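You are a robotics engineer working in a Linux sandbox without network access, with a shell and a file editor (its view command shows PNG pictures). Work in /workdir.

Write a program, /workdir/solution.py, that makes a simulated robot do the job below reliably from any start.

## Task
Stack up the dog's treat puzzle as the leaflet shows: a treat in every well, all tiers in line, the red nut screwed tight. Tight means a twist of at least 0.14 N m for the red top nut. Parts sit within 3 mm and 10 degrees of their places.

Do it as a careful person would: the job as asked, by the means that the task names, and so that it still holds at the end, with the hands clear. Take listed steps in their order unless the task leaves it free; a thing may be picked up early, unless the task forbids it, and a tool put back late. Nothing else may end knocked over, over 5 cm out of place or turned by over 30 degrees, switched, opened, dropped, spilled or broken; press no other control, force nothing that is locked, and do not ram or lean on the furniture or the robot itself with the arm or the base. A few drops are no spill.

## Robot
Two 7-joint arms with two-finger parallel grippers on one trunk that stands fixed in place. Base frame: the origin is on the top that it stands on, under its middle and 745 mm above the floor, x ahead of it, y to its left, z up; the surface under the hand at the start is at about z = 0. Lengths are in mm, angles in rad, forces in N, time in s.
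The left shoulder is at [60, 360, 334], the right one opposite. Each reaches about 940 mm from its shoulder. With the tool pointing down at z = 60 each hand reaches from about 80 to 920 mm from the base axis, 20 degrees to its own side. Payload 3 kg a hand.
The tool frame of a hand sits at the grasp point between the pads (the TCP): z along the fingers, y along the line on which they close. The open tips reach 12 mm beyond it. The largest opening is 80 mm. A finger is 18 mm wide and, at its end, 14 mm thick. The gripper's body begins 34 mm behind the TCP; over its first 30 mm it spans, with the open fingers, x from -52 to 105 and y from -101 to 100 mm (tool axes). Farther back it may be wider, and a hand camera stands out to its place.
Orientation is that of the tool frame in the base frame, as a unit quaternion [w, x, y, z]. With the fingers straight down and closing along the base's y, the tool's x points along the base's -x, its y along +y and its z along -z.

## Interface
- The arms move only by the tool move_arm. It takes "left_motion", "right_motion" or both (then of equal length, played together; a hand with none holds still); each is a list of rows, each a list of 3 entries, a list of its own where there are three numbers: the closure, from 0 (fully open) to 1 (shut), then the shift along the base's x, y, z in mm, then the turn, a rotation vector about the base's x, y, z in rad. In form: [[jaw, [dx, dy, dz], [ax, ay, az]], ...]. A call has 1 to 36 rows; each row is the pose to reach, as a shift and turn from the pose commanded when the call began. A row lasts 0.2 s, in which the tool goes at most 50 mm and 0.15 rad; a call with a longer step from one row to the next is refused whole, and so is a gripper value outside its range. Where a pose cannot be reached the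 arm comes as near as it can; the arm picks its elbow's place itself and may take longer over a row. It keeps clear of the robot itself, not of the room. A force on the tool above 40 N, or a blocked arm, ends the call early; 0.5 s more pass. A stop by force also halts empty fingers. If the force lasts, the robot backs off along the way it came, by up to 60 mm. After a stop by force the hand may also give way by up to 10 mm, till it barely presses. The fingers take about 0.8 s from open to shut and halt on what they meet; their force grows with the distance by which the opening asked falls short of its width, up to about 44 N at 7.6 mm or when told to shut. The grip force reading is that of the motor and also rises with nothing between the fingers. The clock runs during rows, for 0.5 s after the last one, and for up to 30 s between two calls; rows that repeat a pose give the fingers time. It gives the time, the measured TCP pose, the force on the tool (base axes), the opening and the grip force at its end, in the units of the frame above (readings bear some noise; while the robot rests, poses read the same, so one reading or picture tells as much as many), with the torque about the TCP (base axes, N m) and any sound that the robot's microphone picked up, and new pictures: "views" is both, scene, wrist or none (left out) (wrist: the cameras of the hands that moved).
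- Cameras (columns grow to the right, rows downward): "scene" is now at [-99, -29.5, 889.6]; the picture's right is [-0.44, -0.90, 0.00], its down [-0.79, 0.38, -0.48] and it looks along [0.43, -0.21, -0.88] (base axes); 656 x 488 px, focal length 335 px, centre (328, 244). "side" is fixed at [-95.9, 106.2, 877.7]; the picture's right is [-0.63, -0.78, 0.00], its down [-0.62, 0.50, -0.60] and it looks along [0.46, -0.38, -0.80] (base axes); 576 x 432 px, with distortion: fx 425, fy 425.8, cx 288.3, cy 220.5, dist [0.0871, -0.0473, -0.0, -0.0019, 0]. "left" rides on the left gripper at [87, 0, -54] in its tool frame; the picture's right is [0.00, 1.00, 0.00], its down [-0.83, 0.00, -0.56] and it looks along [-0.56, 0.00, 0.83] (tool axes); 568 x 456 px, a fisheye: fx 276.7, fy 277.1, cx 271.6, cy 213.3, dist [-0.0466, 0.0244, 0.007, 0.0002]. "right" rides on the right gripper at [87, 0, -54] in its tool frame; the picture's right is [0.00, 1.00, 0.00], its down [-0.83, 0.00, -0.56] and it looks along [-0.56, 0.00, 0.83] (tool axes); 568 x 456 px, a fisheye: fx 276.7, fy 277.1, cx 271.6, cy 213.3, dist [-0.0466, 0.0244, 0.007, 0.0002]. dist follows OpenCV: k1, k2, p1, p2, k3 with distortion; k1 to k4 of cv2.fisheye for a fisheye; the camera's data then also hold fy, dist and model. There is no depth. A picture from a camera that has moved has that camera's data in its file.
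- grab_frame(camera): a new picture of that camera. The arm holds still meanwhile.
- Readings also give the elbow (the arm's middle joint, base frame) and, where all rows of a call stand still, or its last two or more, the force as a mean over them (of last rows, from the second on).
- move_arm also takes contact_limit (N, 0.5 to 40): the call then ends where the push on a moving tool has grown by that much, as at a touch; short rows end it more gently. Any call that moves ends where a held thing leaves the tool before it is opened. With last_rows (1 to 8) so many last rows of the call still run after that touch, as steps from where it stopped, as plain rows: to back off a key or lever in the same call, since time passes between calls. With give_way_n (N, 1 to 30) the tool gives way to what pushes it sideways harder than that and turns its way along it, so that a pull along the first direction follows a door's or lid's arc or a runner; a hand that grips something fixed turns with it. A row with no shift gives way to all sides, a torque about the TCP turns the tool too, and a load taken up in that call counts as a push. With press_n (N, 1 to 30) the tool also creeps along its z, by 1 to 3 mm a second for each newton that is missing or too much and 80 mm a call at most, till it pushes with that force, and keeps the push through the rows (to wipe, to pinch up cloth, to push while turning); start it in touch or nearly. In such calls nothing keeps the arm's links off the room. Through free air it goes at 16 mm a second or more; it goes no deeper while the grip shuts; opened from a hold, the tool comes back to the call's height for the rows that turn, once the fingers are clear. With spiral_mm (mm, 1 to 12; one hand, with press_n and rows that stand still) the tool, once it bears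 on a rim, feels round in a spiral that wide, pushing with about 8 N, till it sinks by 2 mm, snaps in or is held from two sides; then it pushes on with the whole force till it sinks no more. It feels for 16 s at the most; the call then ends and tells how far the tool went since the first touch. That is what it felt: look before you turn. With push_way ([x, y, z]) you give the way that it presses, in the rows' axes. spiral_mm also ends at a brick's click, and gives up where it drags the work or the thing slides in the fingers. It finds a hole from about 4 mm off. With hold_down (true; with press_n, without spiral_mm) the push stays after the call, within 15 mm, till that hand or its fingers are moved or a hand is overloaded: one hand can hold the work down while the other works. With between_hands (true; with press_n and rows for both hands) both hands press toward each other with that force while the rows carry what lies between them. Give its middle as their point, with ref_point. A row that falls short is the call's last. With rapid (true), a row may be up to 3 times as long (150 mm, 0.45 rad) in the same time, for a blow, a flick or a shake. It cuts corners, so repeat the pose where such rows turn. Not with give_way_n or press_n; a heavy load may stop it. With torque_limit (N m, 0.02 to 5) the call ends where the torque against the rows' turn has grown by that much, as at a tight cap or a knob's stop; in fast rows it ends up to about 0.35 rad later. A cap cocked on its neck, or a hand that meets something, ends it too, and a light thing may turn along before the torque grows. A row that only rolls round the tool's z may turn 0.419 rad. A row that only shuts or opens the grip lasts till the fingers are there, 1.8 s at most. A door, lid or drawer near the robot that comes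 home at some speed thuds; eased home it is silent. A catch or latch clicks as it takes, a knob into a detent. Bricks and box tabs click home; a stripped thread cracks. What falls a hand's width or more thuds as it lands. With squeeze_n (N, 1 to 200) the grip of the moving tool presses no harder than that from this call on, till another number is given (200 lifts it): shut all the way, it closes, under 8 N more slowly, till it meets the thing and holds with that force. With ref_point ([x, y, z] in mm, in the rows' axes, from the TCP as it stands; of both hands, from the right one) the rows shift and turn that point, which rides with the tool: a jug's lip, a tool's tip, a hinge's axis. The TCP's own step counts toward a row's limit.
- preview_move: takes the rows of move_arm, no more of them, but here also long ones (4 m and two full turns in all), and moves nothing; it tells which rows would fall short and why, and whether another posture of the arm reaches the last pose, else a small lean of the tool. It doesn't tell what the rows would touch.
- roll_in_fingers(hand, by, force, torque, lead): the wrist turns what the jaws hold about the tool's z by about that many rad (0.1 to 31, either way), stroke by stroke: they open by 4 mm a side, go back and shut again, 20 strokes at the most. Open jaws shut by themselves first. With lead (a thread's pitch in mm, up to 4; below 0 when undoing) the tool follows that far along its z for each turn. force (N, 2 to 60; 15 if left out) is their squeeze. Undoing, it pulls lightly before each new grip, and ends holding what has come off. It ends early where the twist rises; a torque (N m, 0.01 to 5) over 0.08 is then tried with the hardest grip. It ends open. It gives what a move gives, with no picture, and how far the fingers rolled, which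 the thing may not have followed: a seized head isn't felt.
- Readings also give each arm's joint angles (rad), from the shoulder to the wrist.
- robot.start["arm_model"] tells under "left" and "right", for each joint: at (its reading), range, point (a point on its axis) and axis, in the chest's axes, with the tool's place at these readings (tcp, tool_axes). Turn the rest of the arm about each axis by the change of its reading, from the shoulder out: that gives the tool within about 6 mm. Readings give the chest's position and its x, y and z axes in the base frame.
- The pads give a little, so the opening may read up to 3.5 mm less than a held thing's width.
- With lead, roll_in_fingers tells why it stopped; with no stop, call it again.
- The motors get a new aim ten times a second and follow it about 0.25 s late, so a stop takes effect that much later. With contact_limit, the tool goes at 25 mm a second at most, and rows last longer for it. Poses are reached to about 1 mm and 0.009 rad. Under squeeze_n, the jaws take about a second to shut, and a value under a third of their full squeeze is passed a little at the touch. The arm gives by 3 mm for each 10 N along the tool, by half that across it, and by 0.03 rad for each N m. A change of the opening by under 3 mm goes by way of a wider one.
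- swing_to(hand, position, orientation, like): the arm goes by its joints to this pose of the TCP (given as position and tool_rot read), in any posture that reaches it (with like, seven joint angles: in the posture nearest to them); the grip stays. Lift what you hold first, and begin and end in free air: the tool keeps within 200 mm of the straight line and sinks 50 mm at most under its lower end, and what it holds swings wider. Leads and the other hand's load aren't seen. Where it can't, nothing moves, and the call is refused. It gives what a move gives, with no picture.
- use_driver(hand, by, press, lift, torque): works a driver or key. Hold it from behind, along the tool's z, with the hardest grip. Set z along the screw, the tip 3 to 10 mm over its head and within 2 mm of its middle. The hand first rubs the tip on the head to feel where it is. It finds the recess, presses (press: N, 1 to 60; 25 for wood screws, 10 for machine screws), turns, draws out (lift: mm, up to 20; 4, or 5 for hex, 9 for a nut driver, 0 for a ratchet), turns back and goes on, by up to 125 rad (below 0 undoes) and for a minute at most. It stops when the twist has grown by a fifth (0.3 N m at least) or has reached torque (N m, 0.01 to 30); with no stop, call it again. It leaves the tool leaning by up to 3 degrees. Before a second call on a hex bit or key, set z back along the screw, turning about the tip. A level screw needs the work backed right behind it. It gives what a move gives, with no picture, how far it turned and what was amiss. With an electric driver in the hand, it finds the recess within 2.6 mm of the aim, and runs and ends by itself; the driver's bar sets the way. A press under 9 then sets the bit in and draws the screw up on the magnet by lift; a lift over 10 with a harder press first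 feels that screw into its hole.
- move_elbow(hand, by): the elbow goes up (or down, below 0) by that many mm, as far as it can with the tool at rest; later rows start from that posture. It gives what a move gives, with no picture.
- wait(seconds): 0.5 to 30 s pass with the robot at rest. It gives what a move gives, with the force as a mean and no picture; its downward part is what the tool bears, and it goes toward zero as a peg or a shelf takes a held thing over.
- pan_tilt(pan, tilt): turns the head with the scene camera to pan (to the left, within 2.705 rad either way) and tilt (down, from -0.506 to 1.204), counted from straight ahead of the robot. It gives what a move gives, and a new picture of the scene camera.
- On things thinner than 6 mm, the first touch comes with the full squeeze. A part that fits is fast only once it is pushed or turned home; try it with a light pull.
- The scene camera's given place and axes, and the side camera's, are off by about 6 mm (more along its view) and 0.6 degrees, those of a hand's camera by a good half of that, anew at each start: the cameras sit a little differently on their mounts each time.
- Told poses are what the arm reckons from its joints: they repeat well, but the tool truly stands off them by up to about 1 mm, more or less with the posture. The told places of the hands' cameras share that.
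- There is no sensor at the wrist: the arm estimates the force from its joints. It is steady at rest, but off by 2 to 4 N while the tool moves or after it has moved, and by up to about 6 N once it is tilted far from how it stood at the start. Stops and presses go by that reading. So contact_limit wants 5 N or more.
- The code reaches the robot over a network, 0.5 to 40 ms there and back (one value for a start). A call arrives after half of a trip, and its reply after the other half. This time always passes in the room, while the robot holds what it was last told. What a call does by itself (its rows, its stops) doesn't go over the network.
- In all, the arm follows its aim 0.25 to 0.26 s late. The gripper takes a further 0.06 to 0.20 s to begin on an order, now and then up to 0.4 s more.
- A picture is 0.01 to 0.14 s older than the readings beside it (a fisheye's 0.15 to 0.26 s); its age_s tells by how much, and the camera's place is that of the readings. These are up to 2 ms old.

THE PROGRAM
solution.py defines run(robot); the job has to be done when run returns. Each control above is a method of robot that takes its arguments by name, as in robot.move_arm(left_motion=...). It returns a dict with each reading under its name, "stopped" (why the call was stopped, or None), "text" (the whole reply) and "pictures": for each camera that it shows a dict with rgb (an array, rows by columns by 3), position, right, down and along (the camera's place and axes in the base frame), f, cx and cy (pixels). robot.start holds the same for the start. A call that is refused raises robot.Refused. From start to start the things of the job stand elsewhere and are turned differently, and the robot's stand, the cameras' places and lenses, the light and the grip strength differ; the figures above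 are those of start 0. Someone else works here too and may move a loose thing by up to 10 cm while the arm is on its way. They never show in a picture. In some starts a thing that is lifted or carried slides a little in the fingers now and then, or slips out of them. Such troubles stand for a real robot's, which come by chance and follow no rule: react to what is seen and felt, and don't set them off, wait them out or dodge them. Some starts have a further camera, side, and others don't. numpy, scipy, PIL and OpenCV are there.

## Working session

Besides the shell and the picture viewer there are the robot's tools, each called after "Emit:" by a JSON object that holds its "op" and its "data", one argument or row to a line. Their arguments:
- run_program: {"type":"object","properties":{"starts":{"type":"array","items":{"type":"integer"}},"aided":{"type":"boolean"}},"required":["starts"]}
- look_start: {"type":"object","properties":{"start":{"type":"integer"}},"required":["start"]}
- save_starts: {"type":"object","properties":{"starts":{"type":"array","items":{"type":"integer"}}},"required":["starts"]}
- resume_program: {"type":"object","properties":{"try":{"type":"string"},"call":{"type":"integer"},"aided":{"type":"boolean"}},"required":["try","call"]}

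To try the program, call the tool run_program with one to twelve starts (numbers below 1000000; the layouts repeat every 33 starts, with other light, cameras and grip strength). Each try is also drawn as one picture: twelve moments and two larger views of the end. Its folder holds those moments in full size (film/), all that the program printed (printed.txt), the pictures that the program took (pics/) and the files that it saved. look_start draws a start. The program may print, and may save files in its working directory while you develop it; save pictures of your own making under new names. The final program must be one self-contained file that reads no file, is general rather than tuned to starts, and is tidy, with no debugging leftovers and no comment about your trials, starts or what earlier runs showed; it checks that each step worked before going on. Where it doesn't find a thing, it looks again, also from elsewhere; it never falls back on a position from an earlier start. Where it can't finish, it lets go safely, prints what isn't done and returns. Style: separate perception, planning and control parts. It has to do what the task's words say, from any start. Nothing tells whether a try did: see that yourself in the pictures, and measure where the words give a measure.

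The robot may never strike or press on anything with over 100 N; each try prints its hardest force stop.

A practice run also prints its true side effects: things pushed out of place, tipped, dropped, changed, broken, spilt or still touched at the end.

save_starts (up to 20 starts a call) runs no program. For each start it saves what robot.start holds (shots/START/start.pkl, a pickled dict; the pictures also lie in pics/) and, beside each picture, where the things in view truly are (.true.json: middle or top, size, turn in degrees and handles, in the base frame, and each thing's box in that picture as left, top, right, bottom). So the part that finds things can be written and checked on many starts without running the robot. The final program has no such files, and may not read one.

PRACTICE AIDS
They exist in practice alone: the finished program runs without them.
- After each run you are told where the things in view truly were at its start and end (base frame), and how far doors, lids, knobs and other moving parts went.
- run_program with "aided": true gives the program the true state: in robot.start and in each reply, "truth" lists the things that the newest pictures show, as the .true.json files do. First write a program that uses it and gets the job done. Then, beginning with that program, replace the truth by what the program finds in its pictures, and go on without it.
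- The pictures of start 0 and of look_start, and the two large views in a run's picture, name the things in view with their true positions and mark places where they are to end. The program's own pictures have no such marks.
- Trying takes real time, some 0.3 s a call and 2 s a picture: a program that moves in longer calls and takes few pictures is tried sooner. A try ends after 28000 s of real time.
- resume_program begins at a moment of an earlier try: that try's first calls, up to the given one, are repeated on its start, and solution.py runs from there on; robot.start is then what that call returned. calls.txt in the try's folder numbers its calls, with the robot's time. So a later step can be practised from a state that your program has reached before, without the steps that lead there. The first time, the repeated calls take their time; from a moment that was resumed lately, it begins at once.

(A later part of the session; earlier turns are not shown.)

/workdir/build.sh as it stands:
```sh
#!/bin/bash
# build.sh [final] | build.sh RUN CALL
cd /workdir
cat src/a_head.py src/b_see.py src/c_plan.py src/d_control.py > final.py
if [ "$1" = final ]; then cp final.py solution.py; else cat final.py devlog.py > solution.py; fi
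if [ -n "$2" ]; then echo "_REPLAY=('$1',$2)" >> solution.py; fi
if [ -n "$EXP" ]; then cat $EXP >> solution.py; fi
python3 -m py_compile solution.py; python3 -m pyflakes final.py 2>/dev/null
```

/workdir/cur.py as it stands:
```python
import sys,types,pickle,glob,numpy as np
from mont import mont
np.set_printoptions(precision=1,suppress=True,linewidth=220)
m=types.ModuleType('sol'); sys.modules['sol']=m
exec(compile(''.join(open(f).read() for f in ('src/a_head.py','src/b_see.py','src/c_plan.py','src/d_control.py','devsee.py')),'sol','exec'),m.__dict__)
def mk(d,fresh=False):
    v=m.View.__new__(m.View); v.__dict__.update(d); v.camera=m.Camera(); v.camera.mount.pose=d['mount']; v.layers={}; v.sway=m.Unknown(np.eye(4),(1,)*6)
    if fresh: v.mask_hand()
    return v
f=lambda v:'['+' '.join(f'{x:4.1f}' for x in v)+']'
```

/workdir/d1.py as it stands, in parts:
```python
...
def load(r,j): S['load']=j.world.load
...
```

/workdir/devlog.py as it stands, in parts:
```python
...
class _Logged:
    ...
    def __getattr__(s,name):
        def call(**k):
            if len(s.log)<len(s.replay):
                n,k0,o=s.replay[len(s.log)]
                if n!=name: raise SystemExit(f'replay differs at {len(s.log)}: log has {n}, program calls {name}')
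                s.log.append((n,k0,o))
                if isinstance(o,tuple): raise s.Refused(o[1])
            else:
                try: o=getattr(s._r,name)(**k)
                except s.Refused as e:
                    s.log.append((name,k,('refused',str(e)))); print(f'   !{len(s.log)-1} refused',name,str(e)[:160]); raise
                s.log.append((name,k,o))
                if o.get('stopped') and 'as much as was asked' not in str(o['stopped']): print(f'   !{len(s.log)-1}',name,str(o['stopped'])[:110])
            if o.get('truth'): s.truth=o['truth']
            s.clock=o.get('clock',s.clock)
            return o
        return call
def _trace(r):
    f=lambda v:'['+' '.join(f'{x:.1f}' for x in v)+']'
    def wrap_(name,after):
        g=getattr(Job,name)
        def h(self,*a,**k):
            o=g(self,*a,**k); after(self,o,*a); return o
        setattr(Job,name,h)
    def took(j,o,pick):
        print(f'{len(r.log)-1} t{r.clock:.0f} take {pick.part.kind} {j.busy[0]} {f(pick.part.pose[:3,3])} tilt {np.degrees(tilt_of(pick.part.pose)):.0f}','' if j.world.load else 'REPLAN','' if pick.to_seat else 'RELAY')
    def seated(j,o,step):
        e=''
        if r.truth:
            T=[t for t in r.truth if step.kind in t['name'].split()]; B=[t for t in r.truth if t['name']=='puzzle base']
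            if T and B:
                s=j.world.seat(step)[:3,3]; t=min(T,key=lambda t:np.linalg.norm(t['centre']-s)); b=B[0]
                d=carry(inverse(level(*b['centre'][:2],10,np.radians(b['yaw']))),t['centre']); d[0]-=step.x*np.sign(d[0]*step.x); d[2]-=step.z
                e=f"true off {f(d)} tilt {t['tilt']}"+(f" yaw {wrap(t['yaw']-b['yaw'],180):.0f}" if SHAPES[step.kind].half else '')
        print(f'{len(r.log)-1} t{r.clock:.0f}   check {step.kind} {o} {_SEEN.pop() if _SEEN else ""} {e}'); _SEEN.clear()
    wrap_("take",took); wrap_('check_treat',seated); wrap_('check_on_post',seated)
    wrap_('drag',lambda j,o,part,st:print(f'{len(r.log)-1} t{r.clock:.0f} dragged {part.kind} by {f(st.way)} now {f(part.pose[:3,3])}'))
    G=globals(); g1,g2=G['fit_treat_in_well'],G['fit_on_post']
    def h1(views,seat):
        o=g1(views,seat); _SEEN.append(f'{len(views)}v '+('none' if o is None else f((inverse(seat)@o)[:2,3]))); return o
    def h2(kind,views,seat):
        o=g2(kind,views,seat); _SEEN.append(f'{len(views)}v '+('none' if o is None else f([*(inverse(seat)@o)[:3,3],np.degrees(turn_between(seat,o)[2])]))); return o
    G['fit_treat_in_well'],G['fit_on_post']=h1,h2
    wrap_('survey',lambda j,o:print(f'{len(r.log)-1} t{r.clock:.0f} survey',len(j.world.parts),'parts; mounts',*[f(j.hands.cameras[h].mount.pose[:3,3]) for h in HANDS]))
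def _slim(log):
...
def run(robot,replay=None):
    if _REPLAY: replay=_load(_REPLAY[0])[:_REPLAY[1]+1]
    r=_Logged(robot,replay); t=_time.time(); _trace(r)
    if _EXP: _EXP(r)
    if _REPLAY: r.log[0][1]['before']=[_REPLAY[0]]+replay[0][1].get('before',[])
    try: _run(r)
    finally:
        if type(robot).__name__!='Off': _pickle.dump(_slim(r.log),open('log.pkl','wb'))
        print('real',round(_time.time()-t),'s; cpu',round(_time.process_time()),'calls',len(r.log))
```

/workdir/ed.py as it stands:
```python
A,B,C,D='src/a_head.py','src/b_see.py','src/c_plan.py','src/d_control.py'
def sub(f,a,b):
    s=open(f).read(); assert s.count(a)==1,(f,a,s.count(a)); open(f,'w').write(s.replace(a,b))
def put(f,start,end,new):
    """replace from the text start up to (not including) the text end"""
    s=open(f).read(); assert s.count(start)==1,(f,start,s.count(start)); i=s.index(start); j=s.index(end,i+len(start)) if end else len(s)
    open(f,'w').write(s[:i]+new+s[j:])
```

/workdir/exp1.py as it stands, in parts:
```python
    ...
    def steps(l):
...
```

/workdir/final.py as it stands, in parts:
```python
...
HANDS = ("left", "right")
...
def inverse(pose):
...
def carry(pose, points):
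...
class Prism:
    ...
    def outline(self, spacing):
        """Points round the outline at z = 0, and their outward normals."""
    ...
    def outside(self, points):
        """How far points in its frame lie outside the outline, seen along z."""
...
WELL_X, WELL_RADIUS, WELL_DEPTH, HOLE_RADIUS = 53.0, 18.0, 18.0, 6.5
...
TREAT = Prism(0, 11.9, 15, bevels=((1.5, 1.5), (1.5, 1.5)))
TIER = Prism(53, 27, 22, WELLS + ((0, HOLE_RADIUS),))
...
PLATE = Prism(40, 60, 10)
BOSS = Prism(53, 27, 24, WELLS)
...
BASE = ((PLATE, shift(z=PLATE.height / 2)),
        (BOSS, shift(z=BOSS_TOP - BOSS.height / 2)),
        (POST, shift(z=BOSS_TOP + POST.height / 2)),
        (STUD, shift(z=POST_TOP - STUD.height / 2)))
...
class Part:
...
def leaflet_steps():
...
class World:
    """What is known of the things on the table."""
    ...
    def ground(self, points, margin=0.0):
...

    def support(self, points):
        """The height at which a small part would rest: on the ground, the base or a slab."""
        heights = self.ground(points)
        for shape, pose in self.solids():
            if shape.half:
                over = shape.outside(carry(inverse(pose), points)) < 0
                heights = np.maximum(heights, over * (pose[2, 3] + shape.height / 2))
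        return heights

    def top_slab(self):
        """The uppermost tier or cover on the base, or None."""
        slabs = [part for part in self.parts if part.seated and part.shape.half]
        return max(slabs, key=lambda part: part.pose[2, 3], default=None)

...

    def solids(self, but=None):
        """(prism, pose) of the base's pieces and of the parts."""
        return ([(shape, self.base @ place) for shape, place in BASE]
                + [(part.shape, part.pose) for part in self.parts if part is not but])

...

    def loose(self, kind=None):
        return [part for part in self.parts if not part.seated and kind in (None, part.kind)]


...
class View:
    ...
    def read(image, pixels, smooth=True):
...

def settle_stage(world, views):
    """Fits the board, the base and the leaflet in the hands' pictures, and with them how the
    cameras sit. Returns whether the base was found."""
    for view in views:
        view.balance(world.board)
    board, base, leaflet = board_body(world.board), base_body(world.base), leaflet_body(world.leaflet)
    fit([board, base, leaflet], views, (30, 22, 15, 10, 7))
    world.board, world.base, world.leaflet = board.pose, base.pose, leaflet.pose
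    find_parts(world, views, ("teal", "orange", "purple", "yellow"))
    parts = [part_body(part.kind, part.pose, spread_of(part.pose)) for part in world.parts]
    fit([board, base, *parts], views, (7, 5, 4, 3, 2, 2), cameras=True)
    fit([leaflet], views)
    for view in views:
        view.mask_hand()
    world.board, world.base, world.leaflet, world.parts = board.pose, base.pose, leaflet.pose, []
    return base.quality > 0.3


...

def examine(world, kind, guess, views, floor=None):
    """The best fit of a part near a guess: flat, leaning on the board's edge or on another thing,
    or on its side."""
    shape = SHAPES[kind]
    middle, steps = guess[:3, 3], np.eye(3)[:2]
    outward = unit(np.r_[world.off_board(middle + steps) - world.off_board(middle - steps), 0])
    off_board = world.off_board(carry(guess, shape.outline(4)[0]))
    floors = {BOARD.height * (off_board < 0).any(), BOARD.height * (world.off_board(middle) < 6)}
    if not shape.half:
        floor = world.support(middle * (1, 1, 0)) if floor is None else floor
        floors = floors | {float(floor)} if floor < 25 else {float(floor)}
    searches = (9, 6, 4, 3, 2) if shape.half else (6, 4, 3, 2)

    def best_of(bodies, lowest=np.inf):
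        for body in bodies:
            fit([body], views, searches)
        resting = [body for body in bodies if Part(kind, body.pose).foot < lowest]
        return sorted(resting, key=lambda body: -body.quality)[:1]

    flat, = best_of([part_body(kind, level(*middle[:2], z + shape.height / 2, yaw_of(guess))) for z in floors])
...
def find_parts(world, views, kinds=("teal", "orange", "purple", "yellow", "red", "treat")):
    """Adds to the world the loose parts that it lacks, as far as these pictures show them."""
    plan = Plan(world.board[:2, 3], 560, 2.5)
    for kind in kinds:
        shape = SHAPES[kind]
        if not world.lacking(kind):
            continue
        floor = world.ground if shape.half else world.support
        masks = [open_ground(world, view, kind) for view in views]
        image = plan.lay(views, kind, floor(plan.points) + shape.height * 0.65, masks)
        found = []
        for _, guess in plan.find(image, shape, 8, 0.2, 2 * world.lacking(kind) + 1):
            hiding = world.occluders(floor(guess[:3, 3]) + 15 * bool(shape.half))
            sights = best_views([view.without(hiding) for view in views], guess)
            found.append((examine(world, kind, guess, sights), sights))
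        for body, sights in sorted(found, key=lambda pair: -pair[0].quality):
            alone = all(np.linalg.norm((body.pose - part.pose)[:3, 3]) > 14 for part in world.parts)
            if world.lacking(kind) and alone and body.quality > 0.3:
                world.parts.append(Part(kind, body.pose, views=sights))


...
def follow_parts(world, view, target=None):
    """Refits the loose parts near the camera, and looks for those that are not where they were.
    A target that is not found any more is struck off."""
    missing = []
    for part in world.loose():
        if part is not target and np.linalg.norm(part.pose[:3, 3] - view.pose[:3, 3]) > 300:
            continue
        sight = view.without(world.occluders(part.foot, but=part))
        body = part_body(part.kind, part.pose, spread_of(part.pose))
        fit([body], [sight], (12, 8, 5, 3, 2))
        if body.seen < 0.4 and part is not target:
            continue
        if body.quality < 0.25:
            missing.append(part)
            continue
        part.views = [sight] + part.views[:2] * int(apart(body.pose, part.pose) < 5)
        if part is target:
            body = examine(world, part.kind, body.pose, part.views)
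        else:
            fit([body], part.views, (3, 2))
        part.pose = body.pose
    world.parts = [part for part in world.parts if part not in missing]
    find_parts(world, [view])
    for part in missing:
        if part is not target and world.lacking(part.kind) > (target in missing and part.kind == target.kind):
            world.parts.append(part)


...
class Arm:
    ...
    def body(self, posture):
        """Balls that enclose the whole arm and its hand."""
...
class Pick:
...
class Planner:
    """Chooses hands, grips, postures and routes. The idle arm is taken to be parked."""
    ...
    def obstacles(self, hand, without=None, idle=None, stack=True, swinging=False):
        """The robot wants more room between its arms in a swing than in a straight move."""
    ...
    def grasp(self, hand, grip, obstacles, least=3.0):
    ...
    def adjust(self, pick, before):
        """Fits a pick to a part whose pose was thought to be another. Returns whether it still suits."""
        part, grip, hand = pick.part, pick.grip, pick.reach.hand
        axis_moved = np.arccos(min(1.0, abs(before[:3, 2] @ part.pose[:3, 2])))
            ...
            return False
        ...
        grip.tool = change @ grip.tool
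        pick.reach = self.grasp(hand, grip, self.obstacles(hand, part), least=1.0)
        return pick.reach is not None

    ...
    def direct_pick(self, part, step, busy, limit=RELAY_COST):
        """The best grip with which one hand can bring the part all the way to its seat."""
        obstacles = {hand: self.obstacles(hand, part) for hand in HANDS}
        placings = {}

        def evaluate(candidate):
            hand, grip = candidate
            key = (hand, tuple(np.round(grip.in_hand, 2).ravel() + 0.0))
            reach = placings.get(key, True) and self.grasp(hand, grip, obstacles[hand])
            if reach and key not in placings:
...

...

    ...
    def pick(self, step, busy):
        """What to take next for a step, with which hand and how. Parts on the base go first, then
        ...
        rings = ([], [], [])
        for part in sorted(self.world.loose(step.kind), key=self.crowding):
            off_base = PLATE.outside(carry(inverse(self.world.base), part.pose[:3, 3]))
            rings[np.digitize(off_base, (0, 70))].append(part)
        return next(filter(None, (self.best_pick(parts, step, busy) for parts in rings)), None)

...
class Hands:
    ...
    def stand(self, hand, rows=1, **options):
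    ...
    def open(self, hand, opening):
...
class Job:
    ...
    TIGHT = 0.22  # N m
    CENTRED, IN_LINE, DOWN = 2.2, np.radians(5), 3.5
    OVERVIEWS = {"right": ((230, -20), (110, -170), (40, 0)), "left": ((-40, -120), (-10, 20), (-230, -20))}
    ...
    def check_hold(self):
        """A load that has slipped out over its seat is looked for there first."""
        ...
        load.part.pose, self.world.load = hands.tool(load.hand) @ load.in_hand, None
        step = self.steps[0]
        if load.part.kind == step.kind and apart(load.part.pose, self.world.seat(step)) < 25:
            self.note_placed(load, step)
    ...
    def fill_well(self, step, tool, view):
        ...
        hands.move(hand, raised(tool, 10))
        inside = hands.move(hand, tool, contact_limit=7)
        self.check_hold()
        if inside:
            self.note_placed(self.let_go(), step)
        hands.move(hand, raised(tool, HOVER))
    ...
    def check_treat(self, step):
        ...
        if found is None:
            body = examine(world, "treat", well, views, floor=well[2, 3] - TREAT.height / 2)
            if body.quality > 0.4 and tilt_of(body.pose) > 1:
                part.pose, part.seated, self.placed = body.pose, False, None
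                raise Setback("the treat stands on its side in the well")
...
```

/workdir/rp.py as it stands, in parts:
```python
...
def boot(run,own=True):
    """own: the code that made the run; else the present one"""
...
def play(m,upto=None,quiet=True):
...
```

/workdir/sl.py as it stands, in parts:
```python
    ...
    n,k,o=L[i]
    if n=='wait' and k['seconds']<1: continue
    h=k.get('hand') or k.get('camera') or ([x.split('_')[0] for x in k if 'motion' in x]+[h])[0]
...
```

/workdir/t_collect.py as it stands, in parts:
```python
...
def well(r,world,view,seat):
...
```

```bash
cd /workdir && sed -i "s/    if n=='wait' and k\['seconds'\]<1: continue/    if n=='wait' and k['seconds']<1: continue\n    if n=='grab_frame': print(i,'pic',k['camera']); continue/" sl.py; python3 sl.py 021_start1 168 196
```

```text
169 pic left
170 move_ l contact_limit=9.0 t264.9 [185.3, -271.3, 19.8] 40.0 0.1 [0.4, 1.2, 2.0]  
171 move_ l squeeze_n=200 t266.2 [185.3, -271.4, 19.7] 21.2 36.2 [0.5, 1.1, 2.4]  
172 move_ l t267.5 [201.6, -255.6, 102.7] 21.2 36.1 [-0.2, 0.8, -0.6]  
173 swing l t268.8 [318.4, -228.4, 171.2] 0.0 28.0 [-0.2, 0.3, 0.2]  
174 wait l seconds=1.5 t270.8 [318.2, -228.7, 170.2] 0.0 28.2 [0.2, -0.1, 0.2]  
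176 pic left
177 swing l t272.7 [318.2, -228.7, 170.1] 0.0 27.5 [1.0, -0.5, -0.3] stopped (left hand): the held thing left the tool; the commanded pose  
178 swing l t276.8 [317.6, -212.9, 140.7] 0.0 28.0 [1.5, -0.2, 0.7]  
180 pic left
181 swing l t284.6 [309.4, -230.4, 142.9] 0.0 28.0 [-0.4, 1.1, 1.0]  
183 pic left
184 swing l t292.3 [390.1, -157.0, 160.4] 0.0 27.8 [-0.9, -0.3, 0.5]  
185 move_ l t293.3 [340.2, -205.9, 160.2] 0.0 28.0 [-0.9, 0.0, -1.8]  
186 move_ l t294.6 [339.8, -206.1, 159.8] 50.4 0.0 [0.3, 0.8, -0.9]  
188 pic left
189 move_ l t297.1 [341.8, -207.4, 79.7] 50.4 0.0 [-1.1, 0.6, -1.6]  
190 move_ l contact_limit=5 t299.0 [341.4, -206.9, 68.8] 50.4 0.0 [0.7, 0.1, 0.2]  
191 move_ l t300.4 [340.4, -206.4, 154.2] 50.4 0.0 [-0.2, 0.8, -0.7]  
192 move_ l t301.4 [341.4, -206.3, 194.2] 50.4 0.1 [0.3, -0.2, 0.2]  
193 swing l t306.5 [354.3, -250.2, 193.3] 50.4 0.0 [1.2, 0.3, 0.9]  
194 move_ l t307.3 [354.4, -250.1, 178.6] 50.4 0.2 [-0.4, 0.0, 1.8]  
```

```bash
cd /workdir && python3 - <<'E'
from ed import *
put(A,'    def support(self, points):','    def top_slab','''    def support(self, points):
        """The height at which a small part would rest: on the ground, the base, a slab or in a well."""
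        heights = self.ground(points)
        for shape, pose in self.solids():
            if shape.half:
                local = carry(inverse(pose), points)
                off_well = np.hypot(np.abs(local[..., 0]) - WELL_X, local[..., 1])
                top = pose[2, 3] + shape.height / 2 - WELL_DEPTH * (off_well < 12) * (shape in (TIER, BOSS))
                heights = np.maximum(heights, top * (shape.outside(local) < 0))
        return heights

''')
put(A,'    def solids(self, but=None):','    def loose(','''    def solids(self):
        """(prism, pose) of the base's pieces and of the parts."""
        return [(shape, self.base @ place) for shape, place in BASE] + [(part.shape, part.pose) for part in self.parts]

    def post(self):
        return self.solids()[2:4]

    def occluders(self, place, foot):
        """The solids beside a thing at some pose that rise over its foot, and so may hide it."""
        return [(shape, pose) for shape, pose in self.solids() if pose[2, 3] + shape.height / 2 > foot + 3
                and shape.outside(carry(inverse(pose), place[:3, 3])) > 0]

    def off_base(self, part):
        """How far a part's middle lies outside the base's outline."""
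        return PLATE.outside(carry(inverse(self.base), part.pose[:3, 3]))

''')
sub(B,'def examine(world, kind, guess, views, floor=None):','def examine(world, kind, guess, views):')
sub(B,'''        floor = world.support(middle * (1, 1, 0)) if floor is None else floor
        floors = floors | {float(floor)} if floor < 25 else {float(floor)}
''','''        floor = float(world.support(middle))
        floors = floors | {floor} if floor < 25 else {floor}
''')
sub(B,'world.occluders(floor(guess[:3, 3]) + 15 * bool(shape.half))','world.occluders(guess, floor(guess[:3, 3]) + 15 * bool(shape.half))')
sub(B,'world.occluders(part.foot, but=part)','world.occluders(part.pose, part.foot)')
sub(D,'world.occluders(part.foot, but=part)','world.occluders(part.pose, part.foot)')
sub(D,', views, floor=well[2, 3] - TREAT.height / 2)',', views)')
sub(C,'''            off_base = PLATE.outside(carry(inverse(self.world.base), part.pose[:3, 3]))
            rings[np.digitize(off_base, (0, 70))]''','''            rings[np.digitize(self.world.off_base(part), (0, 70))]''')
sub(C,'''        obstacles = {hand: self.obstacles(hand, part) for hand in HANDS}

        def evaluate(candidate):
            hand, grip = candidate
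            reach = self.grasp(hand, grip, obstacles[hand])
            return reach and Pick(''','''        obstacles = {hand: self.obstacles(hand, part) for hand in HANDS}
        least = 1.2 if self.world.off_base(part) < 0 else 3.0

        def evaluate(candidate):
            hand, grip = candidate
            reach = self.grasp(hand, grip, obstacles[hand], least)
            return reach and Pick(''')
sub(C,'self.obstacles(hand, part), least=1.0)','self.obstacles(hand, part), least=0.5)')
sub(D,'''contact_limit=7)
        self.check_hold()
        stops = 0''','''contact_limit=7)
        hands.stand(hand, 3, press_n=6, spiral_mm=4)
        self.check_hold()
        stops = 0''')
sub(D,'''        step = self.steps[0]
        if load.part.kind''','''        hands.open(load.hand, 30)
        step = self.steps[0]
        if load.part.kind''')
sub(D,'2.2, np.radians(5), 3.5','2.2, np.radians(5), 4.5')
s=open('devlog.py').read()
s=s.replace("print(f'{len(r.log)-1} t{r.clock:.0f} take","_say(not j.world.load and 'p' or not pick.to_seat and 'r' or '',f'{len(r.log)-1} t{r.clock:.0f} take")
s=s.replace("print(f'{len(r.log)-1} t{r.clock:.0f}   check","_say((f'{np.hypot(*d[:2]):.1f}' if e else step.kind[0])+'.' if o else 'MEND',f'{len(r.log)-1} t{r.clock:.0f}   check")
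s=s.replace("lambda j,o:print(f'{len(r.log)-1} t{r.clock:.0f} survey'","lambda j,o:_say(f'S{len(j.world.parts)}',f'{len(r.log)-1} t{r.clock:.0f} survey'")
s=s.replace("if o.get('stopped') and 'as much as was asked' not in str(o['stopped']): print(","if o.get('stopped') and not any(x in str(o['stopped']) for x in ('as much as was asked','it sank','rose to the')): print(")
s=s.replace("def _trace(r):","_TRACE=[]; _SHORT=[]\ndef _say(short,*long):\n    _TRACE.append(' '.join(map(str,long))); _SHORT.append(short)\n    if _LOUD: print(*long)\n_LOUD=False\ndef _trace(r):")
s=s.replace("        print('real'","        if type(robot).__name__!='Off': open('trace.txt','w').write('\\n'.join(_TRACE)+'\\n')\n        print(*filter(None,_SHORT))\n        print('real'")
open('devlog.py','w').write(s)
E
./build.sh; cat > z.py <<'E'
from rp import *
m=boot('021_start4',own=True)
S={}
def after(r,j,step):
    if not r and 'w' not in S: pass
g=m.examine
def ex(world,kind,guess,views,floor=None):
    r=g(world,kind,guess,views,floor)
    if floor is not None: S['w']=(m.copy.deepcopy(world),guess,views); raise SystemExit('got')
    return r
m.examine=ex
m._EXP0=m._EXP
play(m,200)
w,guess,views=S['w']
import cur; n=cur.m
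W=n.World(w.board,w.base,w.leaflet,[n.Part(p.kind,p.pose,p.seated) for p in w.parts])
V=[cur.mk({**v.__dict__,'mount':v.camera.mount.pose}) for v in views]
part=min(W.parts,key=lambda p:np.linalg.norm((p.pose-guess)[:3,3]))
b=n.examine(W,'treat',guess,V); print(b.pose,b.quality)
part.pose,part.seated=b.pose,False
for v in V:
    q=n.Part('treat',b.pose.copy()); W.parts[W.parts.index(part)]=q; part=q
    n.follow_parts(W,v,part); print(part in W.parts,part.pose[:3,3],part.pose[:3,2])
P=n.Planner(m.LOG[0][2],W); pk=P.pick(n.leaflet_steps()[3],'left'); print(pk.part is part,pk.grip.tool,pk.grip.opening,pk.cost)
E
OMP_NUM_THREADS=1 timeout 500 python3 z.py 2>&1 | tail -20
```

```text
-- got
[[   0.     0.4   -0.9  396.1]
 [   0.    -0.9   -0.4 -304.4]
 [  -1.     0.    -0.    59.8]
 [   0.     0.     0.     1. ]] 0.37125436324070304
True [ 393.6 -317.5   73.4] [0. 0. 1.]
True [ 396.7 -303.7   59.8] [-0.9 -0.5 -0. ]
True [ 393.4 -305.6   59.8] [-0.8 -0.6  0. ]
True [[  -0.6    0.8    0.   393.4]
 [   0.8    0.6    0.  -305.6]
 [   0.     0.    -1.    79.8]
 [   0.     0.     0.     1. ]] 39.8 16.98745741492449
```

```bash
cd /workdir && python3 - <<'E'
from ed import *
sub(D,'part.pose, part.seated, self.placed = body.pose, False, None','part.pose, part.views, part.seated, self.placed = body.pose, views, False, None')
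E
./build.sh
```

```text
(no output)
```

Emit:
{"op": "run_program", "data": {
  "starts": [2,8,13,14,15,18,31,7],
  "aided": true
}}

```text
start 2: the program ran to its end; ended at 873 s after 401 calls; force stops 0; side effects: none; picture: runs/022_start2/film.png
truly, at the start (base frame, mm): teal puzzle tier middle [615.0, -368.0, 21.0], turned -135.0 degrees; orange puzzle tier middle [318.0, -71.0, 21.0], turned -135.0 degrees; purple puzzle tier middle [255.0, -7.0, 21.0], turned -135.0 degrees; yellow puzzle cover middle [653.0, -453.0, 12.0], turned -142.0 degrees; round dog treat middle [91.0, -192.0, 8.0], turned 25.0 degrees; round dog treat middle [421.0, -528.0, 8.0], turned -167.0 degrees; round dog treat middle [172.0, 42.0, 8.0], turned 40.0 degrees; round dog treat middle [374.0, -459.0, 8.0], turned 139.0 degrees; round dog treat middle [271.0, -351.0, 8.0], turned -44.0 degrees; round dog treat middle [421.0, -133.0, 18.0], turned -146.0 degrees; round dog treat middle [216.0, 57.0, 12.0], turned -129.0 degrees; round dog treat middle [554.0, -293.0, 18.0], turned 115.0 degrees; red top nut middle [200.0, -274.0, 11.0], turned -112.0 degrees; puzzle leaflet middle [629.0, -64.0, 133.0], turned -45.0 degrees; white toy board middle [400.0, -223.0, 5.0], turned -45.0 degrees; puzzle base middle [357.0, -265.0, 74.0], turned -45.0 degrees
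truly, at the end (base frame, mm): teal puzzle tier middle [357.0, -265.0, 55.0], turned 136.0 degrees; orange puzzle tier middle [356.0, -265.0, 77.0], turned -45.0 degrees; purple puzzle tier middle [357.0, -265.0, 99.0], turned -45.0 degrees; yellow puzzle cover middle [357.0, -265.0, 117.0], turned 135.0 degrees; round dog treat middle [318.0, -227.0, 77.0], turned -80.0 degrees; round dog treat middle [394.0, -303.0, 99.0], turned -125.0 degrees; round dog treat middle [319.0, -227.0, 34.0], turned -20.0 degrees; round dog treat middle [393.0, -302.0, 78.0], turned 138.0 degrees; round dog treat middle [394.0, -301.0, 34.0], turned -164.0 degrees; round dog treat middle [395.0, -302.0, 56.0], turned 124.0 degrees; round dog treat middle [319.0, -228.0, 99.0], turned -97.0 degrees; round dog treat middle [318.0, -227.0, 56.0], turned 178.0 degrees; red top nut middle [357.0, -265.0, 136.0], turned -29.0 degrees
   !249 swing_to stopped (right hand): the held thing left the tool; the commanded pose is now the measured one
Trying again: the treat is not between the fingers
Trying again: the right arm finds no way to its goal
The puzzle is stacked and its nut is tight.
S13 1.6. 0.7. 0.0. 1.6. 1.6. 0.0. 0.7. 0.7. 1.0. 0.7. r 0.7. 0.0. r 0.0.
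real 2714 s; cpu 101 calls 402

start 8: the program did not end by itself; ended at 353 s after 257 calls; force stops 0; side effects: none; picture: runs/022_start8/film.png
truly, at the start (base frame, mm): teal puzzle tier middle [617.0, -423.0, 21.0], turned -39.0 degrees; orange puzzle tier middle [197.0, 9.0, 21.0], turned -27.0 degrees; purple puzzle tier middle [207.0, -325.0, 11.0], turned 123.0 degrees; yellow puzzle cover middle [699.0, -357.0, 17.0], turned -55.0 degrees; round dog treat middle [495.0, -243.0, 18.0], turned -162.0 degrees; round dog treat middle [467.0, -527.0, 12.0], turned -151.0 degrees; round dog treat middle [445.0, -99.0, 18.0], turned 40.0 degrees; round dog treat middle [480.0, -361.0, 18.0], turned -161.0 degrees; round dog treat middle [418.0, -128.0, 18.0], turned 119.0 degrees; round dog treat middle [504.0, -310.0, 18.0], turned 77.0 degrees; round dog treat middle [465.0, -169.0, 18.0], turned 180.0 degrees; round dog treat middle [443.0, -225.0, 18.0], turned 85.0 degrees; red top nut middle [317.0, -86.0, 21.0], turned 68.0 degrees; puzzle leaflet middle [643.0, -65.0, 133.0], turned -45.0 degrees; puzzle base middle [357.0, -265.0, 74.0], turned -45.0 degrees; white toy board middle [400.0, -223.0, 5.0], turned -45.0 degrees
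truly, at the end (base frame, mm): teal puzzle tier middle [358.0, -265.0, 55.0], turned -44.0 degrees; orange puzzle tier middle [357.0, -266.0, 77.0], turned -45.0 degrees; purple puzzle tier middle [207.0, -325.0, 11.0], turned 123.0 degrees; yellow puzzle cover middle [699.0, -357.0, 17.0], turned -55.0 degrees; round dog treat middle [395.0, -302.0, 56.0], turned 24.0 degrees; round dog treat middle [467.0, -527.0, 12.0], turned -151.0 degrees; round dog treat middle [320.0, -228.0, 78.0], turned -140.0 degrees; round dog treat middle [436.0, -435.0, 18.0], turned -167.0 degrees; round dog treat middle [320.0, -228.0, 56.0], turned 14.0 degrees; round dog treat middle [320.0, -227.0, 34.0], turned -152.0 degrees; round dog treat middle [396.0, -304.0, 78.0], turned -45.0 degrees; round dog treat middle [395.0, -303.0, 34.0], turned 51.0 degrees; red top nut middle [317.0, -86.0, 21.0], turned 68.0 degrees; puzzle base middle [357.0, -265.0, 74.0], turned -45.0 degrees; white toy board middle [400.0, -223.0, 5.0], turned -45.0 degrees
   !79 refused swing_to it found no way there; nothing moved
   !234 refused swing_to it found no way there; nothing moved
Trying again: the hand could not get down to the purple tier
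Trying again: the purple tier cannot be gripped

start 13: the program ran to its end; ended at 985 s after 465 calls; force stops 0; side effects: none; picture: runs/022_start13/film.png
truly, at the start (base frame, mm): teal puzzle tier middle [685.0, -420.0, 17.0], turned 2.0 degrees; orange puzzle tier middle [233.0, -332.0, 16.0], turned 158.0 degrees; purple puzzle tier middle [245.0, 15.0, 21.0], turned -85.0 degrees; yellow puzzle cover middle [515.0, -348.0, 17.0], turned 50.0 degrees; round dog treat middle [340.0, -90.0, 18.0], turned 150.0 degrees; round dog treat middle [569.0, -471.0, 18.0], turned 47.0 degrees; round dog treat middle [86.0, -199.0, 8.0], turned 109.0 degrees; round dog treat middle [409.0, -513.0, 8.0], turned 45.0 degrees; round dog treat middle [395.0, -27.0, 18.0], turned 166.0 degrees; round dog treat middle [453.0, -536.0, 8.0], turned 1.0 degrees; round dog treat middle [417.0, -160.0, 18.0], turned 45.0 degrees; round dog treat middle [439.0, -104.0, 18.0], turned -170.0 degrees; red top nut middle [526.0, -229.0, 21.0], turned -153.0 degrees; puzzle leaflet middle [629.0, -64.0, 133.0], turned -45.0 degrees; puzzle base middle [357.0, -265.0, 74.0], turned -45.0 degrees; white toy board middle [400.0, -223.0, 5.0], turned -45.0 degrees
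truly, at the end (base frame, mm): teal puzzle tier middle [356.0, -265.0, 55.0], turned -46.0 degrees; orange puzzle tier middle [357.0, -265.0, 77.0], turned 134.0 degrees; purple puzzle tier middle [357.0, -265.0, 99.0], turned -45.0 degrees; yellow puzzle cover middle [357.0, -265.0, 117.0], turned -46.0 degrees; round dog treat middle [319.0, -228.0, 34.0], turned 25.0 degrees; round dog treat middle [393.0, -303.0, 56.0], turned 16.0 degrees; round dog treat middle [320.0, -227.0, 77.0], turned 138.0 degrees; round dog treat middle [395.0, -303.0, 99.0], turned 102.0 degrees; round dog treat middle [393.0, -305.0, 77.0], turned -60.0 degrees; round dog treat middle [320.0, -228.0, 99.0], turned -21.0 degrees; round dog treat middle [394.0, -303.0, 34.0], turned -132.0 degrees; round dog treat middle [319.0, -227.0, 56.0], turned -1.0 degrees; red top nut middle [357.0, -265.0, 136.0], turned -43.0 degrees
   !68 swing_to stopped (left hand): the held thing left the tool; the commanded pose is now the measured one
Trying again: the treat is not between the fingers
Trying again: the treat is not in its well
Trying again: the left arm finds no way to its goal
Trying again: the left arm finds no way to its goal
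Trying again: the hand could not get down to the orange tier
Trying again: the right arm finds no way to its goal
Trying again: the orange tier cannot be gripped
Trying again: the left arm finds no way to its goal
The puzzle is stacked and its nut is tight.
S13 0.7. p 0.7. 0.0. 0.7. 0.7. p p p p r 0.0. 1.6. 0.7. 1.0. 1.6. 1.6. 1.4. 0.0.
real 2886 s; cpu 155 calls 466

start 14: the program did not end by itself; ended at 519 s after 329 calls; force stops 0; side effects: tower treat is still touched; picture: runs/022_start14/film.png
truly, at the start (base frame, mm): teal puzzle tier middle [436.0, -502.0, 19.0], turned -145.0 degrees; orange puzzle tier middle [326.0, -29.0, 21.0], turned 1.0 degrees; purple puzzle tier middle [185.0, 15.0, 18.0], turned 49.0 degrees; yellow puzzle cover middle [661.0, -439.0, 13.0], turned 35.0 degrees; round dog treat middle [208.0, -270.0, 12.0], turned -47.0 degrees; round dog treat middle [549.0, -342.0, 18.0], turned -23.0 degrees; round dog treat middle [110.0, -78.0, 18.0], turned -55.0 degrees; round dog treat middle [539.0, -191.0, 18.0], turned 154.0 degrees; round dog treat middle [407.0, -168.0, 18.0], turned -153.0 degrees; round dog treat middle [514.0, -245.0, 18.0], turned 138.0 degrees; round dog treat middle [157.0, -228.0, 8.0], turned -41.0 degrees; round dog treat middle [426.0, -124.0, 18.0], turned -131.0 degrees; red top nut middle [626.0, -344.0, 21.0], turned -120.0 degrees; puzzle leaflet middle [629.0, -64.0, 133.0], turned -45.0 degrees; puzzle base middle [357.0, -265.0, 74.0], turned -45.0 degrees; white toy board middle [400.0, -223.0, 5.0], turned -45.0 degrees
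truly, at the end (base frame, mm): teal puzzle tier middle [357.0, -265.0, 55.0], turned 135.0 degrees; orange puzzle tier middle [358.0, -265.0, 77.0], turned 135.0 degrees; purple puzzle tier middle [358.0, -265.0, 99.0], turned 135.0 degrees; yellow puzzle cover middle [661.0, -439.0, 13.0], turned 35.0 degrees; round dog treat middle [462.0, -184.0, 22.0], turned -150.0 degrees; round dog treat middle [394.0, -301.0, 56.0], turned -69.0 degrees; round dog treat middle [320.0, -227.0, 34.0], turned 29.0 degrees; round dog treat middle [397.0, -305.0, 158.0], turned -110.0 degrees; round dog treat middle [394.0, -302.0, 34.0], turned 90.0 degrees; round dog treat middle [396.0, -303.0, 78.0], turned -94.0 degrees; round dog treat middle [319.0, -229.0, 78.0], turned 1.0 degrees; round dog treat middle [321.0, -227.0, 56.0], turned 49.0 degrees; red top nut middle [626.0, -344.0, 21.0], turned -120.0 degrees; puzzle base middle [357.0, -265.0, 74.0], turned -45.0 degrees; white toy board middle [400.0, -223.0, 5.0], turned -45.0 degrees; puzzle leaflet middle [629.0, -64.0, 133.0], turned -45.0 degrees
Trying again: the orange tier is not between the fingers
   !276 swing_to stopped (left hand): the held thing left the tool; the commanded pose is now the measured one
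Trying again: the purple tier is not between the fingers
   !311 swing_to stopped (left hand): the held thing left the tool; the commanded pose is now the measured one
Trying again: the treat is not between the fingers

start 15: the program ran to its end; ended at 857 s after 379 calls; force stops 0; side effects: none; picture: runs/022_start15/film.png
truly, at the start (base frame, mm): teal puzzle tier middle [703.0, -374.0, 20.0], turned 156.0 degrees; orange puzzle tier middle [318.0, -71.0, 21.0], turned -135.0 degrees; purple puzzle tier middle [178.0, 10.0, 18.0], turned -136.0 degrees; yellow puzzle cover middle [560.0, -250.0, 17.0], turned 156.0 degrees; round dog treat middle [345.0, -457.0, 8.0], turned 115.0 degrees; round dog treat middle [547.0, -390.0, 18.0], turned -119.0 degrees; round dog treat middle [250.0, -330.0, 8.0], turned -37.0 degrees; round dog treat middle [441.0, -537.0, 8.0], turned -28.0 degrees; round dog treat middle [184.0, -209.0, 18.0], turned -108.0 degrees; round dog treat middle [207.0, -286.0, 8.0], turned 180.0 degrees; round dog treat middle [99.0, -168.0, 12.0], turned 140.0 degrees; round dog treat middle [500.0, -111.0, 18.0], turned -119.0 degrees; red top nut middle [473.0, -354.0, 21.0], turned -90.0 degrees; puzzle leaflet middle [629.0, -64.0, 133.0], turned -45.0 degrees; white toy board middle [400.0, -223.0, 5.0], turned -45.0 degrees; puzzle base middle [357.0, -265.0, 74.0], turned -45.0 degrees
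truly, at the end (base frame, mm): teal puzzle tier middle [358.0, -265.0, 55.0], turned -45.0 degrees; orange puzzle tier middle [358.0, -265.0, 77.0], turned -45.0 degrees; purple puzzle tier middle [358.0, -266.0, 99.0], turned -45.0 degrees; yellow puzzle cover middle [358.0, -266.0, 117.0], turned 135.0 degrees; round dog treat middle [395.0, -304.0, 99.0], turned 129.0 degrees; round dog treat middle [395.0, -302.0, 56.0], turned 16.0 degrees; round dog treat middle [395.0, -302.0, 34.0], turned 174.0 degrees; round dog treat middle [320.0, -228.0, 78.0], turned 77.0 degrees; round dog treat middle [320.0, -228.0, 56.0], turned -139.0 degrees; round dog treat middle [320.0, -227.0, 34.0], turned -165.0 degrees; round dog treat middle [321.0, -228.0, 99.0], turned -78.0 degrees; round dog treat middle [396.0, -304.0, 77.0], turned -29.0 degrees; red top nut middle [357.0, -265.0, 136.0], turned 150.0 degrees
Trying again: the left arm finds no way to its goal
The puzzle is stacked and its nut is tight.
S13 0.7. 0.7. 1.0. 0.7. 0.7. 1.0. 1.6. 0.7. r 0.0. 1.6. r 1.6. 1.0. 0.0.
real 2497 s; cpu 95 calls 380

start 18: the program ran to its end; ended at 853 s after 411 calls; force stops 0; side effects: none; picture: runs/022_start18/film.png
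truly, at the start (base frame, mm): teal puzzle tier middle [618.0, -479.0, 17.0], turned -159.0 degrees; orange puzzle tier middle [281.0, -45.0, 21.0], turned -141.0 degrees; purple puzzle tier middle [81.0, -206.0, 11.0], turned -54.0 degrees; yellow puzzle cover middle [552.0, -304.0, 17.0], turned -135.0 degrees; round dog treat middle [177.0, -28.0, 18.0], turned -36.0 degrees; round dog treat middle [260.0, -387.0, 8.0], turned -157.0 degrees; round dog treat middle [403.0, -171.0, 18.0], turned 123.0 degrees; round dog treat middle [397.0, -466.0, 12.0], turned 138.0 degrees; round dog treat middle [173.0, -107.0, 18.0], turned 95.0 degrees; round dog treat middle [306.0, -409.0, 8.0], turned 62.0 degrees; round dog treat middle [484.0, -235.0, 18.0], turned 136.0 degrees; round dog treat middle [439.0, -500.0, 8.0], turned 26.0 degrees; red top nut middle [189.0, -274.0, 11.0], turned -150.0 degrees; puzzle leaflet middle [629.0, -64.0, 133.0], turned -45.0 degrees; puzzle base middle [357.0, -265.0, 74.0], turned -45.0 degrees; white toy board middle [400.0, -223.0, 5.0], turned -45.0 degrees
truly, at the end (base frame, mm): teal puzzle tier middle [357.0, -265.0, 55.0], turned 135.0 degrees; orange puzzle tier middle [357.0, -266.0, 77.0], turned -45.0 degrees; purple puzzle tier middle [357.0, -266.0, 99.0], turned -45.0 degrees; yellow puzzle cover middle [357.0, -265.0, 117.0], turned 135.0 degrees; round dog treat middle [395.0, -303.0, 56.0], turned 68.0 degrees; round dog treat middle [393.0, -302.0, 78.0], turned 100.0 degrees; round dog treat middle [394.0, -302.0, 34.0], turned 17.0 degrees; round dog treat middle [319.0, -228.0, 99.0], turned -173.0 degrees; round dog treat middle [320.0, -227.0, 56.0], turned -86.0 degrees; round dog treat middle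 [319.0, -228.0, 77.0], turned -149.0 degrees; round dog treat middle [319.0, -228.0, 34.0], turned -45.0 degrees; round dog treat middle [394.0, -303.0, 99.0], turned 100.0 degrees; red top nut middle [357.0, -265.0, 136.0], turned -75.0 degrees
   !215 refused swing_to it found no way there; nothing moved
   !216 refused swing_to it found no way there; nothing moved
   !218 refused swing_to it found no way there; nothing moved
   !234 refused swing_to it found no way there; nothing moved
The puzzle is stacked and its nut is tight.
S13 0.7. 0.7. 0.0. p 0.7. 0.7. 1.0. 1.6. 0.7. p 1.0. 0.7. r 0.7. 1.0. r 0.0.
real 2621 s; cpu 101 calls 412

start 31: the program ran to its end; ended at 838 s after 364 calls; force stops 0; side effects: none; picture: runs/022_start31/film.png
truly, at the start (base frame, mm): teal puzzle tier middle [567.0, -510.0, 20.0], turned 170.0 degrees; orange puzzle tier middle [318.0, -71.0, 21.0], turned -135.0 degrees; purple puzzle tier middle [236.0, 20.0, 21.0], turned 180.0 degrees; yellow puzzle cover middle [575.0, -227.0, 17.0], turned -53.0 degrees; round dog treat middle [514.0, -281.0, 18.0], turned 5.0 degrees; round dog treat middle [380.0, -150.0, 18.0], turned -59.0 degrees; round dog treat middle [235.0, -355.0, 8.0], turned -68.0 degrees; round dog treat middle [388.0, -420.0, 18.0], turned -125.0 degrees; round dog treat middle [323.0, -384.0, 12.0], turned -46.0 degrees; round dog treat middle [563.0, -339.0, 18.0], turned -51.0 degrees; round dog treat middle [219.0, -182.0, 18.0], turned -119.0 degrees; round dog treat middle [493.0, -351.0, 18.0], turned 167.0 degrees; red top nut middle [418.0, -112.0, 21.0], turned -7.0 degrees; puzzle leaflet middle [629.0, -64.0, 133.0], turned -45.0 degrees; puzzle base middle [357.0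, -265.0, 74.0], turned -45.0 degrees; white toy board middle [400.0, -223.0, 5.0], turned -45.0 degrees
truly, at the end (base frame, mm): teal puzzle tier middle [356.0, -265.0, 55.0], turned 135.0 degrees; orange puzzle tier middle [356.0, -265.0, 77.0], turned -45.0 degrees; purple puzzle tier middle [356.0, -265.0, 99.0], turned -45.0 degrees; yellow puzzle cover middle [356.0, -265.0, 117.0], turned -43.0 degrees; round dog treat middle [393.0, -302.0, 56.0], turned -178.0 degrees; round dog treat middle [393.0, -302.0, 34.0], turned -165.0 degrees; round dog treat middle [319.0, -228.0, 99.0], turned -69.0 degrees; round dog treat middle [394.0, -303.0, 77.0], turned -95.0 degrees; round dog treat middle [319.0, -228.0, 78.0], turned 55.0 degrees; round dog treat middle [394.0, -303.0, 99.0], turned -142.0 degrees; round dog treat middle [318.0, -227.0, 56.0], turned 151.0 degrees; round dog treat middle [318.0, -228.0, 34.0], turned 152.0 degrees; red top nut middle [356.0, -265.0, 136.0], turned 124.0 degrees
The puzzle is stacked and its nut is tight.
S13 0.7. 0.7. 0.0. 0.7. 0.7. 1.0. 0.7. r 0.7. 1.0. 0.7. 0.7. 1.0. 0.0.
real 2561 s; cpu 70 calls 365

start 7: the program ran to its end; ended at 809 s after 381 calls; force stops 0; side effects: none; picture: runs/022_start7/film.png
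truly, at the start (base frame, mm): teal puzzle tier middle [670.0, -362.0, 21.0], turned 152.0 degrees; orange puzzle tier middle [318.0, -71.0, 21.0], turned -135.0 degrees; purple puzzle tier middle [172.0, -4.0, 19.0], turned 48.0 degrees; yellow puzzle cover middle [552.0, -304.0, 17.0], turned -135.0 degrees; round dog treat middle [294.0, 64.0, 18.0], turned -138.0 degrees; round dog treat middle [364.0, -141.0, 18.0], turned -67.0 degrees; round dog treat middle [382.0, -85.0, 18.0], turned -53.0 degrees; round dog treat middle [581.0, -385.0, 18.0], turned 38.0 degrees; round dog treat middle [215.0, -345.0, 8.0], turned 159.0 degrees; round dog treat middle [298.0, -327.0, 18.0], turned -133.0 degrees; round dog treat middle [129.0, -151.0, 18.0], turned -125.0 degrees; round dog treat middle [435.0, -518.0, 8.0], turned 101.0 degrees; red top nut middle [480.0, -190.0, 21.0], turned -68.0 degrees; puzzle leaflet middle [647.0, -79.0, 133.0], turned -43.0 degrees; white toy board middle [400.0, -223.0, 5.0], turned -45.0 degrees; puzzle base middle [357.0, -265.0, 74.0], turned -45.0 degrees
truly, at the end (base frame, mm): teal puzzle tier middle [357.0, -265.0, 55.0], turned 135.0 degrees; orange puzzle tier middle [357.0, -265.0, 77.0], turned -45.0 degrees; purple puzzle tier middle [357.0, -265.0, 99.0], turned 135.0 degrees; yellow puzzle cover middle [357.0, -265.0, 117.0], turned -41.0 degrees; round dog treat middle [320.0, -228.0, 56.0], turned -154.0 degrees; round dog treat middle [395.0, -302.0, 34.0], turned 101.0 degrees; round dog treat middle [394.0, -303.0, 56.0], turned 83.0 degrees; round dog treat middle [393.0, -303.0, 78.0], turned 98.0 degrees; round dog treat middle [320.0, -228.0, 99.0], turned 155.0 degrees; round dog treat middle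 [320.0, -227.0, 34.0], turned -12.0 degrees; round dog treat middle [320.0, -228.0, 77.0], turned 53.0 degrees; round dog treat middle [395.0, -302.0, 99.0], turned -171.0 degrees; red top nut middle [357.0, -265.0, 136.0], turned 66.0 degrees
Trying again: the left arm finds no way to its goal
Trying again: the left arm finds no way to its goal
Trying again: the left arm finds no way to its goal
   !77 refused swing_to it found no way there; nothing moved
Trying again: the purple tier needs another grip
The puzzle is stacked and its nut is tight.
S13 0.7. 0.7. 0.0. 0.7. 0.7. 0.0. 0.7. 0.7. 1.0. 0.7. 0.7. 1.0. 0.0.
real 2515 s; cpu 93 calls 382
```

```bash
cd /workdir; for s in 8 14; do ls -la --time-style=full-iso runs/022_start$s | cut -c24-; tail -5 runs/022_start$s/printed.txt; tail -4 runs/022_start$s/calls.txt | cut -c1-200; ls -la --time-style=full-iso runs/022_start$s/pics | tail -2 | cut -c24-; done; ls -la --time-style=full-iso runs/022_start{2,13,15,18}/film.png | cut -c24-; ps aux --sort=-%cpu | head -5 | cut -c1-200
```

```text
nt    4096 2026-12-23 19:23:49.434714074 +0000 .
nt    4096 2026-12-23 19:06:27.402670122 +0000 ..
nt    5072 1970-01-01 00:00:00.000000000 +0000 calls.txt
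nt    4096 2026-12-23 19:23:48.870714050 +0000 film
nt 1682996 1970-01-01 00:00:00.000000000 +0000 film.png
nt    4096 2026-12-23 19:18:56.592902148 +0000 pics
nt     232 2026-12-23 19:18:49.018701402 +0000 printed.txt
nt  106170 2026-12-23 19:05:32.360438927 +0000 solution.py
   !79 refused swing_to it found no way there; nothing moved
   !234 refused swing_to it found no way there; nothing moved
Trying again: the hand could not get down to the purple tier
Trying again: the purple tier cannot be gripped
252 349.9 s move_arm
253 352.4 s swing_to
254 353.4 s wait
255 353.4 s grab_frame
t    268 1970-01-01 00:00:00.000000000 +0000 293_right.json
t 347784 1970-01-01 00:00:00.000000000 +0000 293_right.png

nt    4096 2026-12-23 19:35:39.678744030 +0000 .
nt    4096 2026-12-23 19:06:27.402670122 +0000 ..
nt    6587 1970-01-01 00:00:00.000000000 +0000 calls.txt
nt    4096 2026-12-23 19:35:39.638744029 +0000 film
nt 1651543 1970-01-01 00:00:00.000000000 +0000 film.png
nt    4096 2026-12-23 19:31:37.534733817 +0000 pics
nt     387 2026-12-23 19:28:06.358724910 +0000 printed.txt
nt  106170 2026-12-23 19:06:22.090643667 +0000 solution.py
Trying again: the orange tier is not between the fingers
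   !276 swing_to stopped (left hand): the held thing left the tool; the commanded pose is now the measured one
Trying again: the purple tier is not between the fingers
   !311 swing_to stopped (left hand): the held thing left the tool; the commanded pose is now the measured one
Trying again: the treat is not between the fingers
326 478.2 s move_arm
327 484.5 s swing_to
328 493.4 s wait
329 518.7 s grab_frame
t    275 1970-01-01 00:00:00.000000000 +0000 372_left.json
t 417577 1970-01-01 00:00:00.000000000 +0000 372_left.png
t 1672757 1970-01-01 00:00:00.000000000 +0000 runs/022_start13/film.png
t 1587436 1970-01-01 00:00:00.000000000 +0000 runs/022_start15/film.png
t 1663198 1970-01-01 00:00:00.000000000 +0000 runs/022_start18/film.png
t 1633878 1970-01-01 00:00:00.000000000 +0000 runs/022_start2/film.png
USER       PID %CPU %MEM    VSZ   RSS TTY      STAT START   TIME COMMAND
root        48  0.7  0.0      0     0 ?        S    12:27   3:22 [kswapd0]
root     16397  0.3  0.0      0     0 ?        I    19:34   0:04 [kdamond.0]
root         1  0.3  0.3  65536 13504 ?        S<Ll 12:27   1:21 /process_api --firecracker-init --addr 0.0.0.0:2024 --max-ws-buffer-size 32768 --block-local-connections --log-vsock-port 5002 --contro
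```

```bash
cd /workdir && free -m; dmesg 2>/dev/null | grep -i -E 'oom|killed' | tail -6 | cut -c1-220; nproc; tail -12 runs/022_start14/calls.txt | tr '\n' ';'
```

```text
               total        used        free      shared  buff/cache   available
Mem:            3987         310        3734          13         132        3676
Swap:              0           0           0
2
318 467.1 s move_arm;319 468.4 s wait;320 469.1 s grab_frame;321 470.8 s move_arm;322 472.0 s wait;323 472.2 s grab_frame;324 474.2 s move_arm;325 476.7 s move_arm;326 478.2 s move_arm;327 484.5 s swing_to;328 493.4 s wait;329 518.7 s grab_frame;
```

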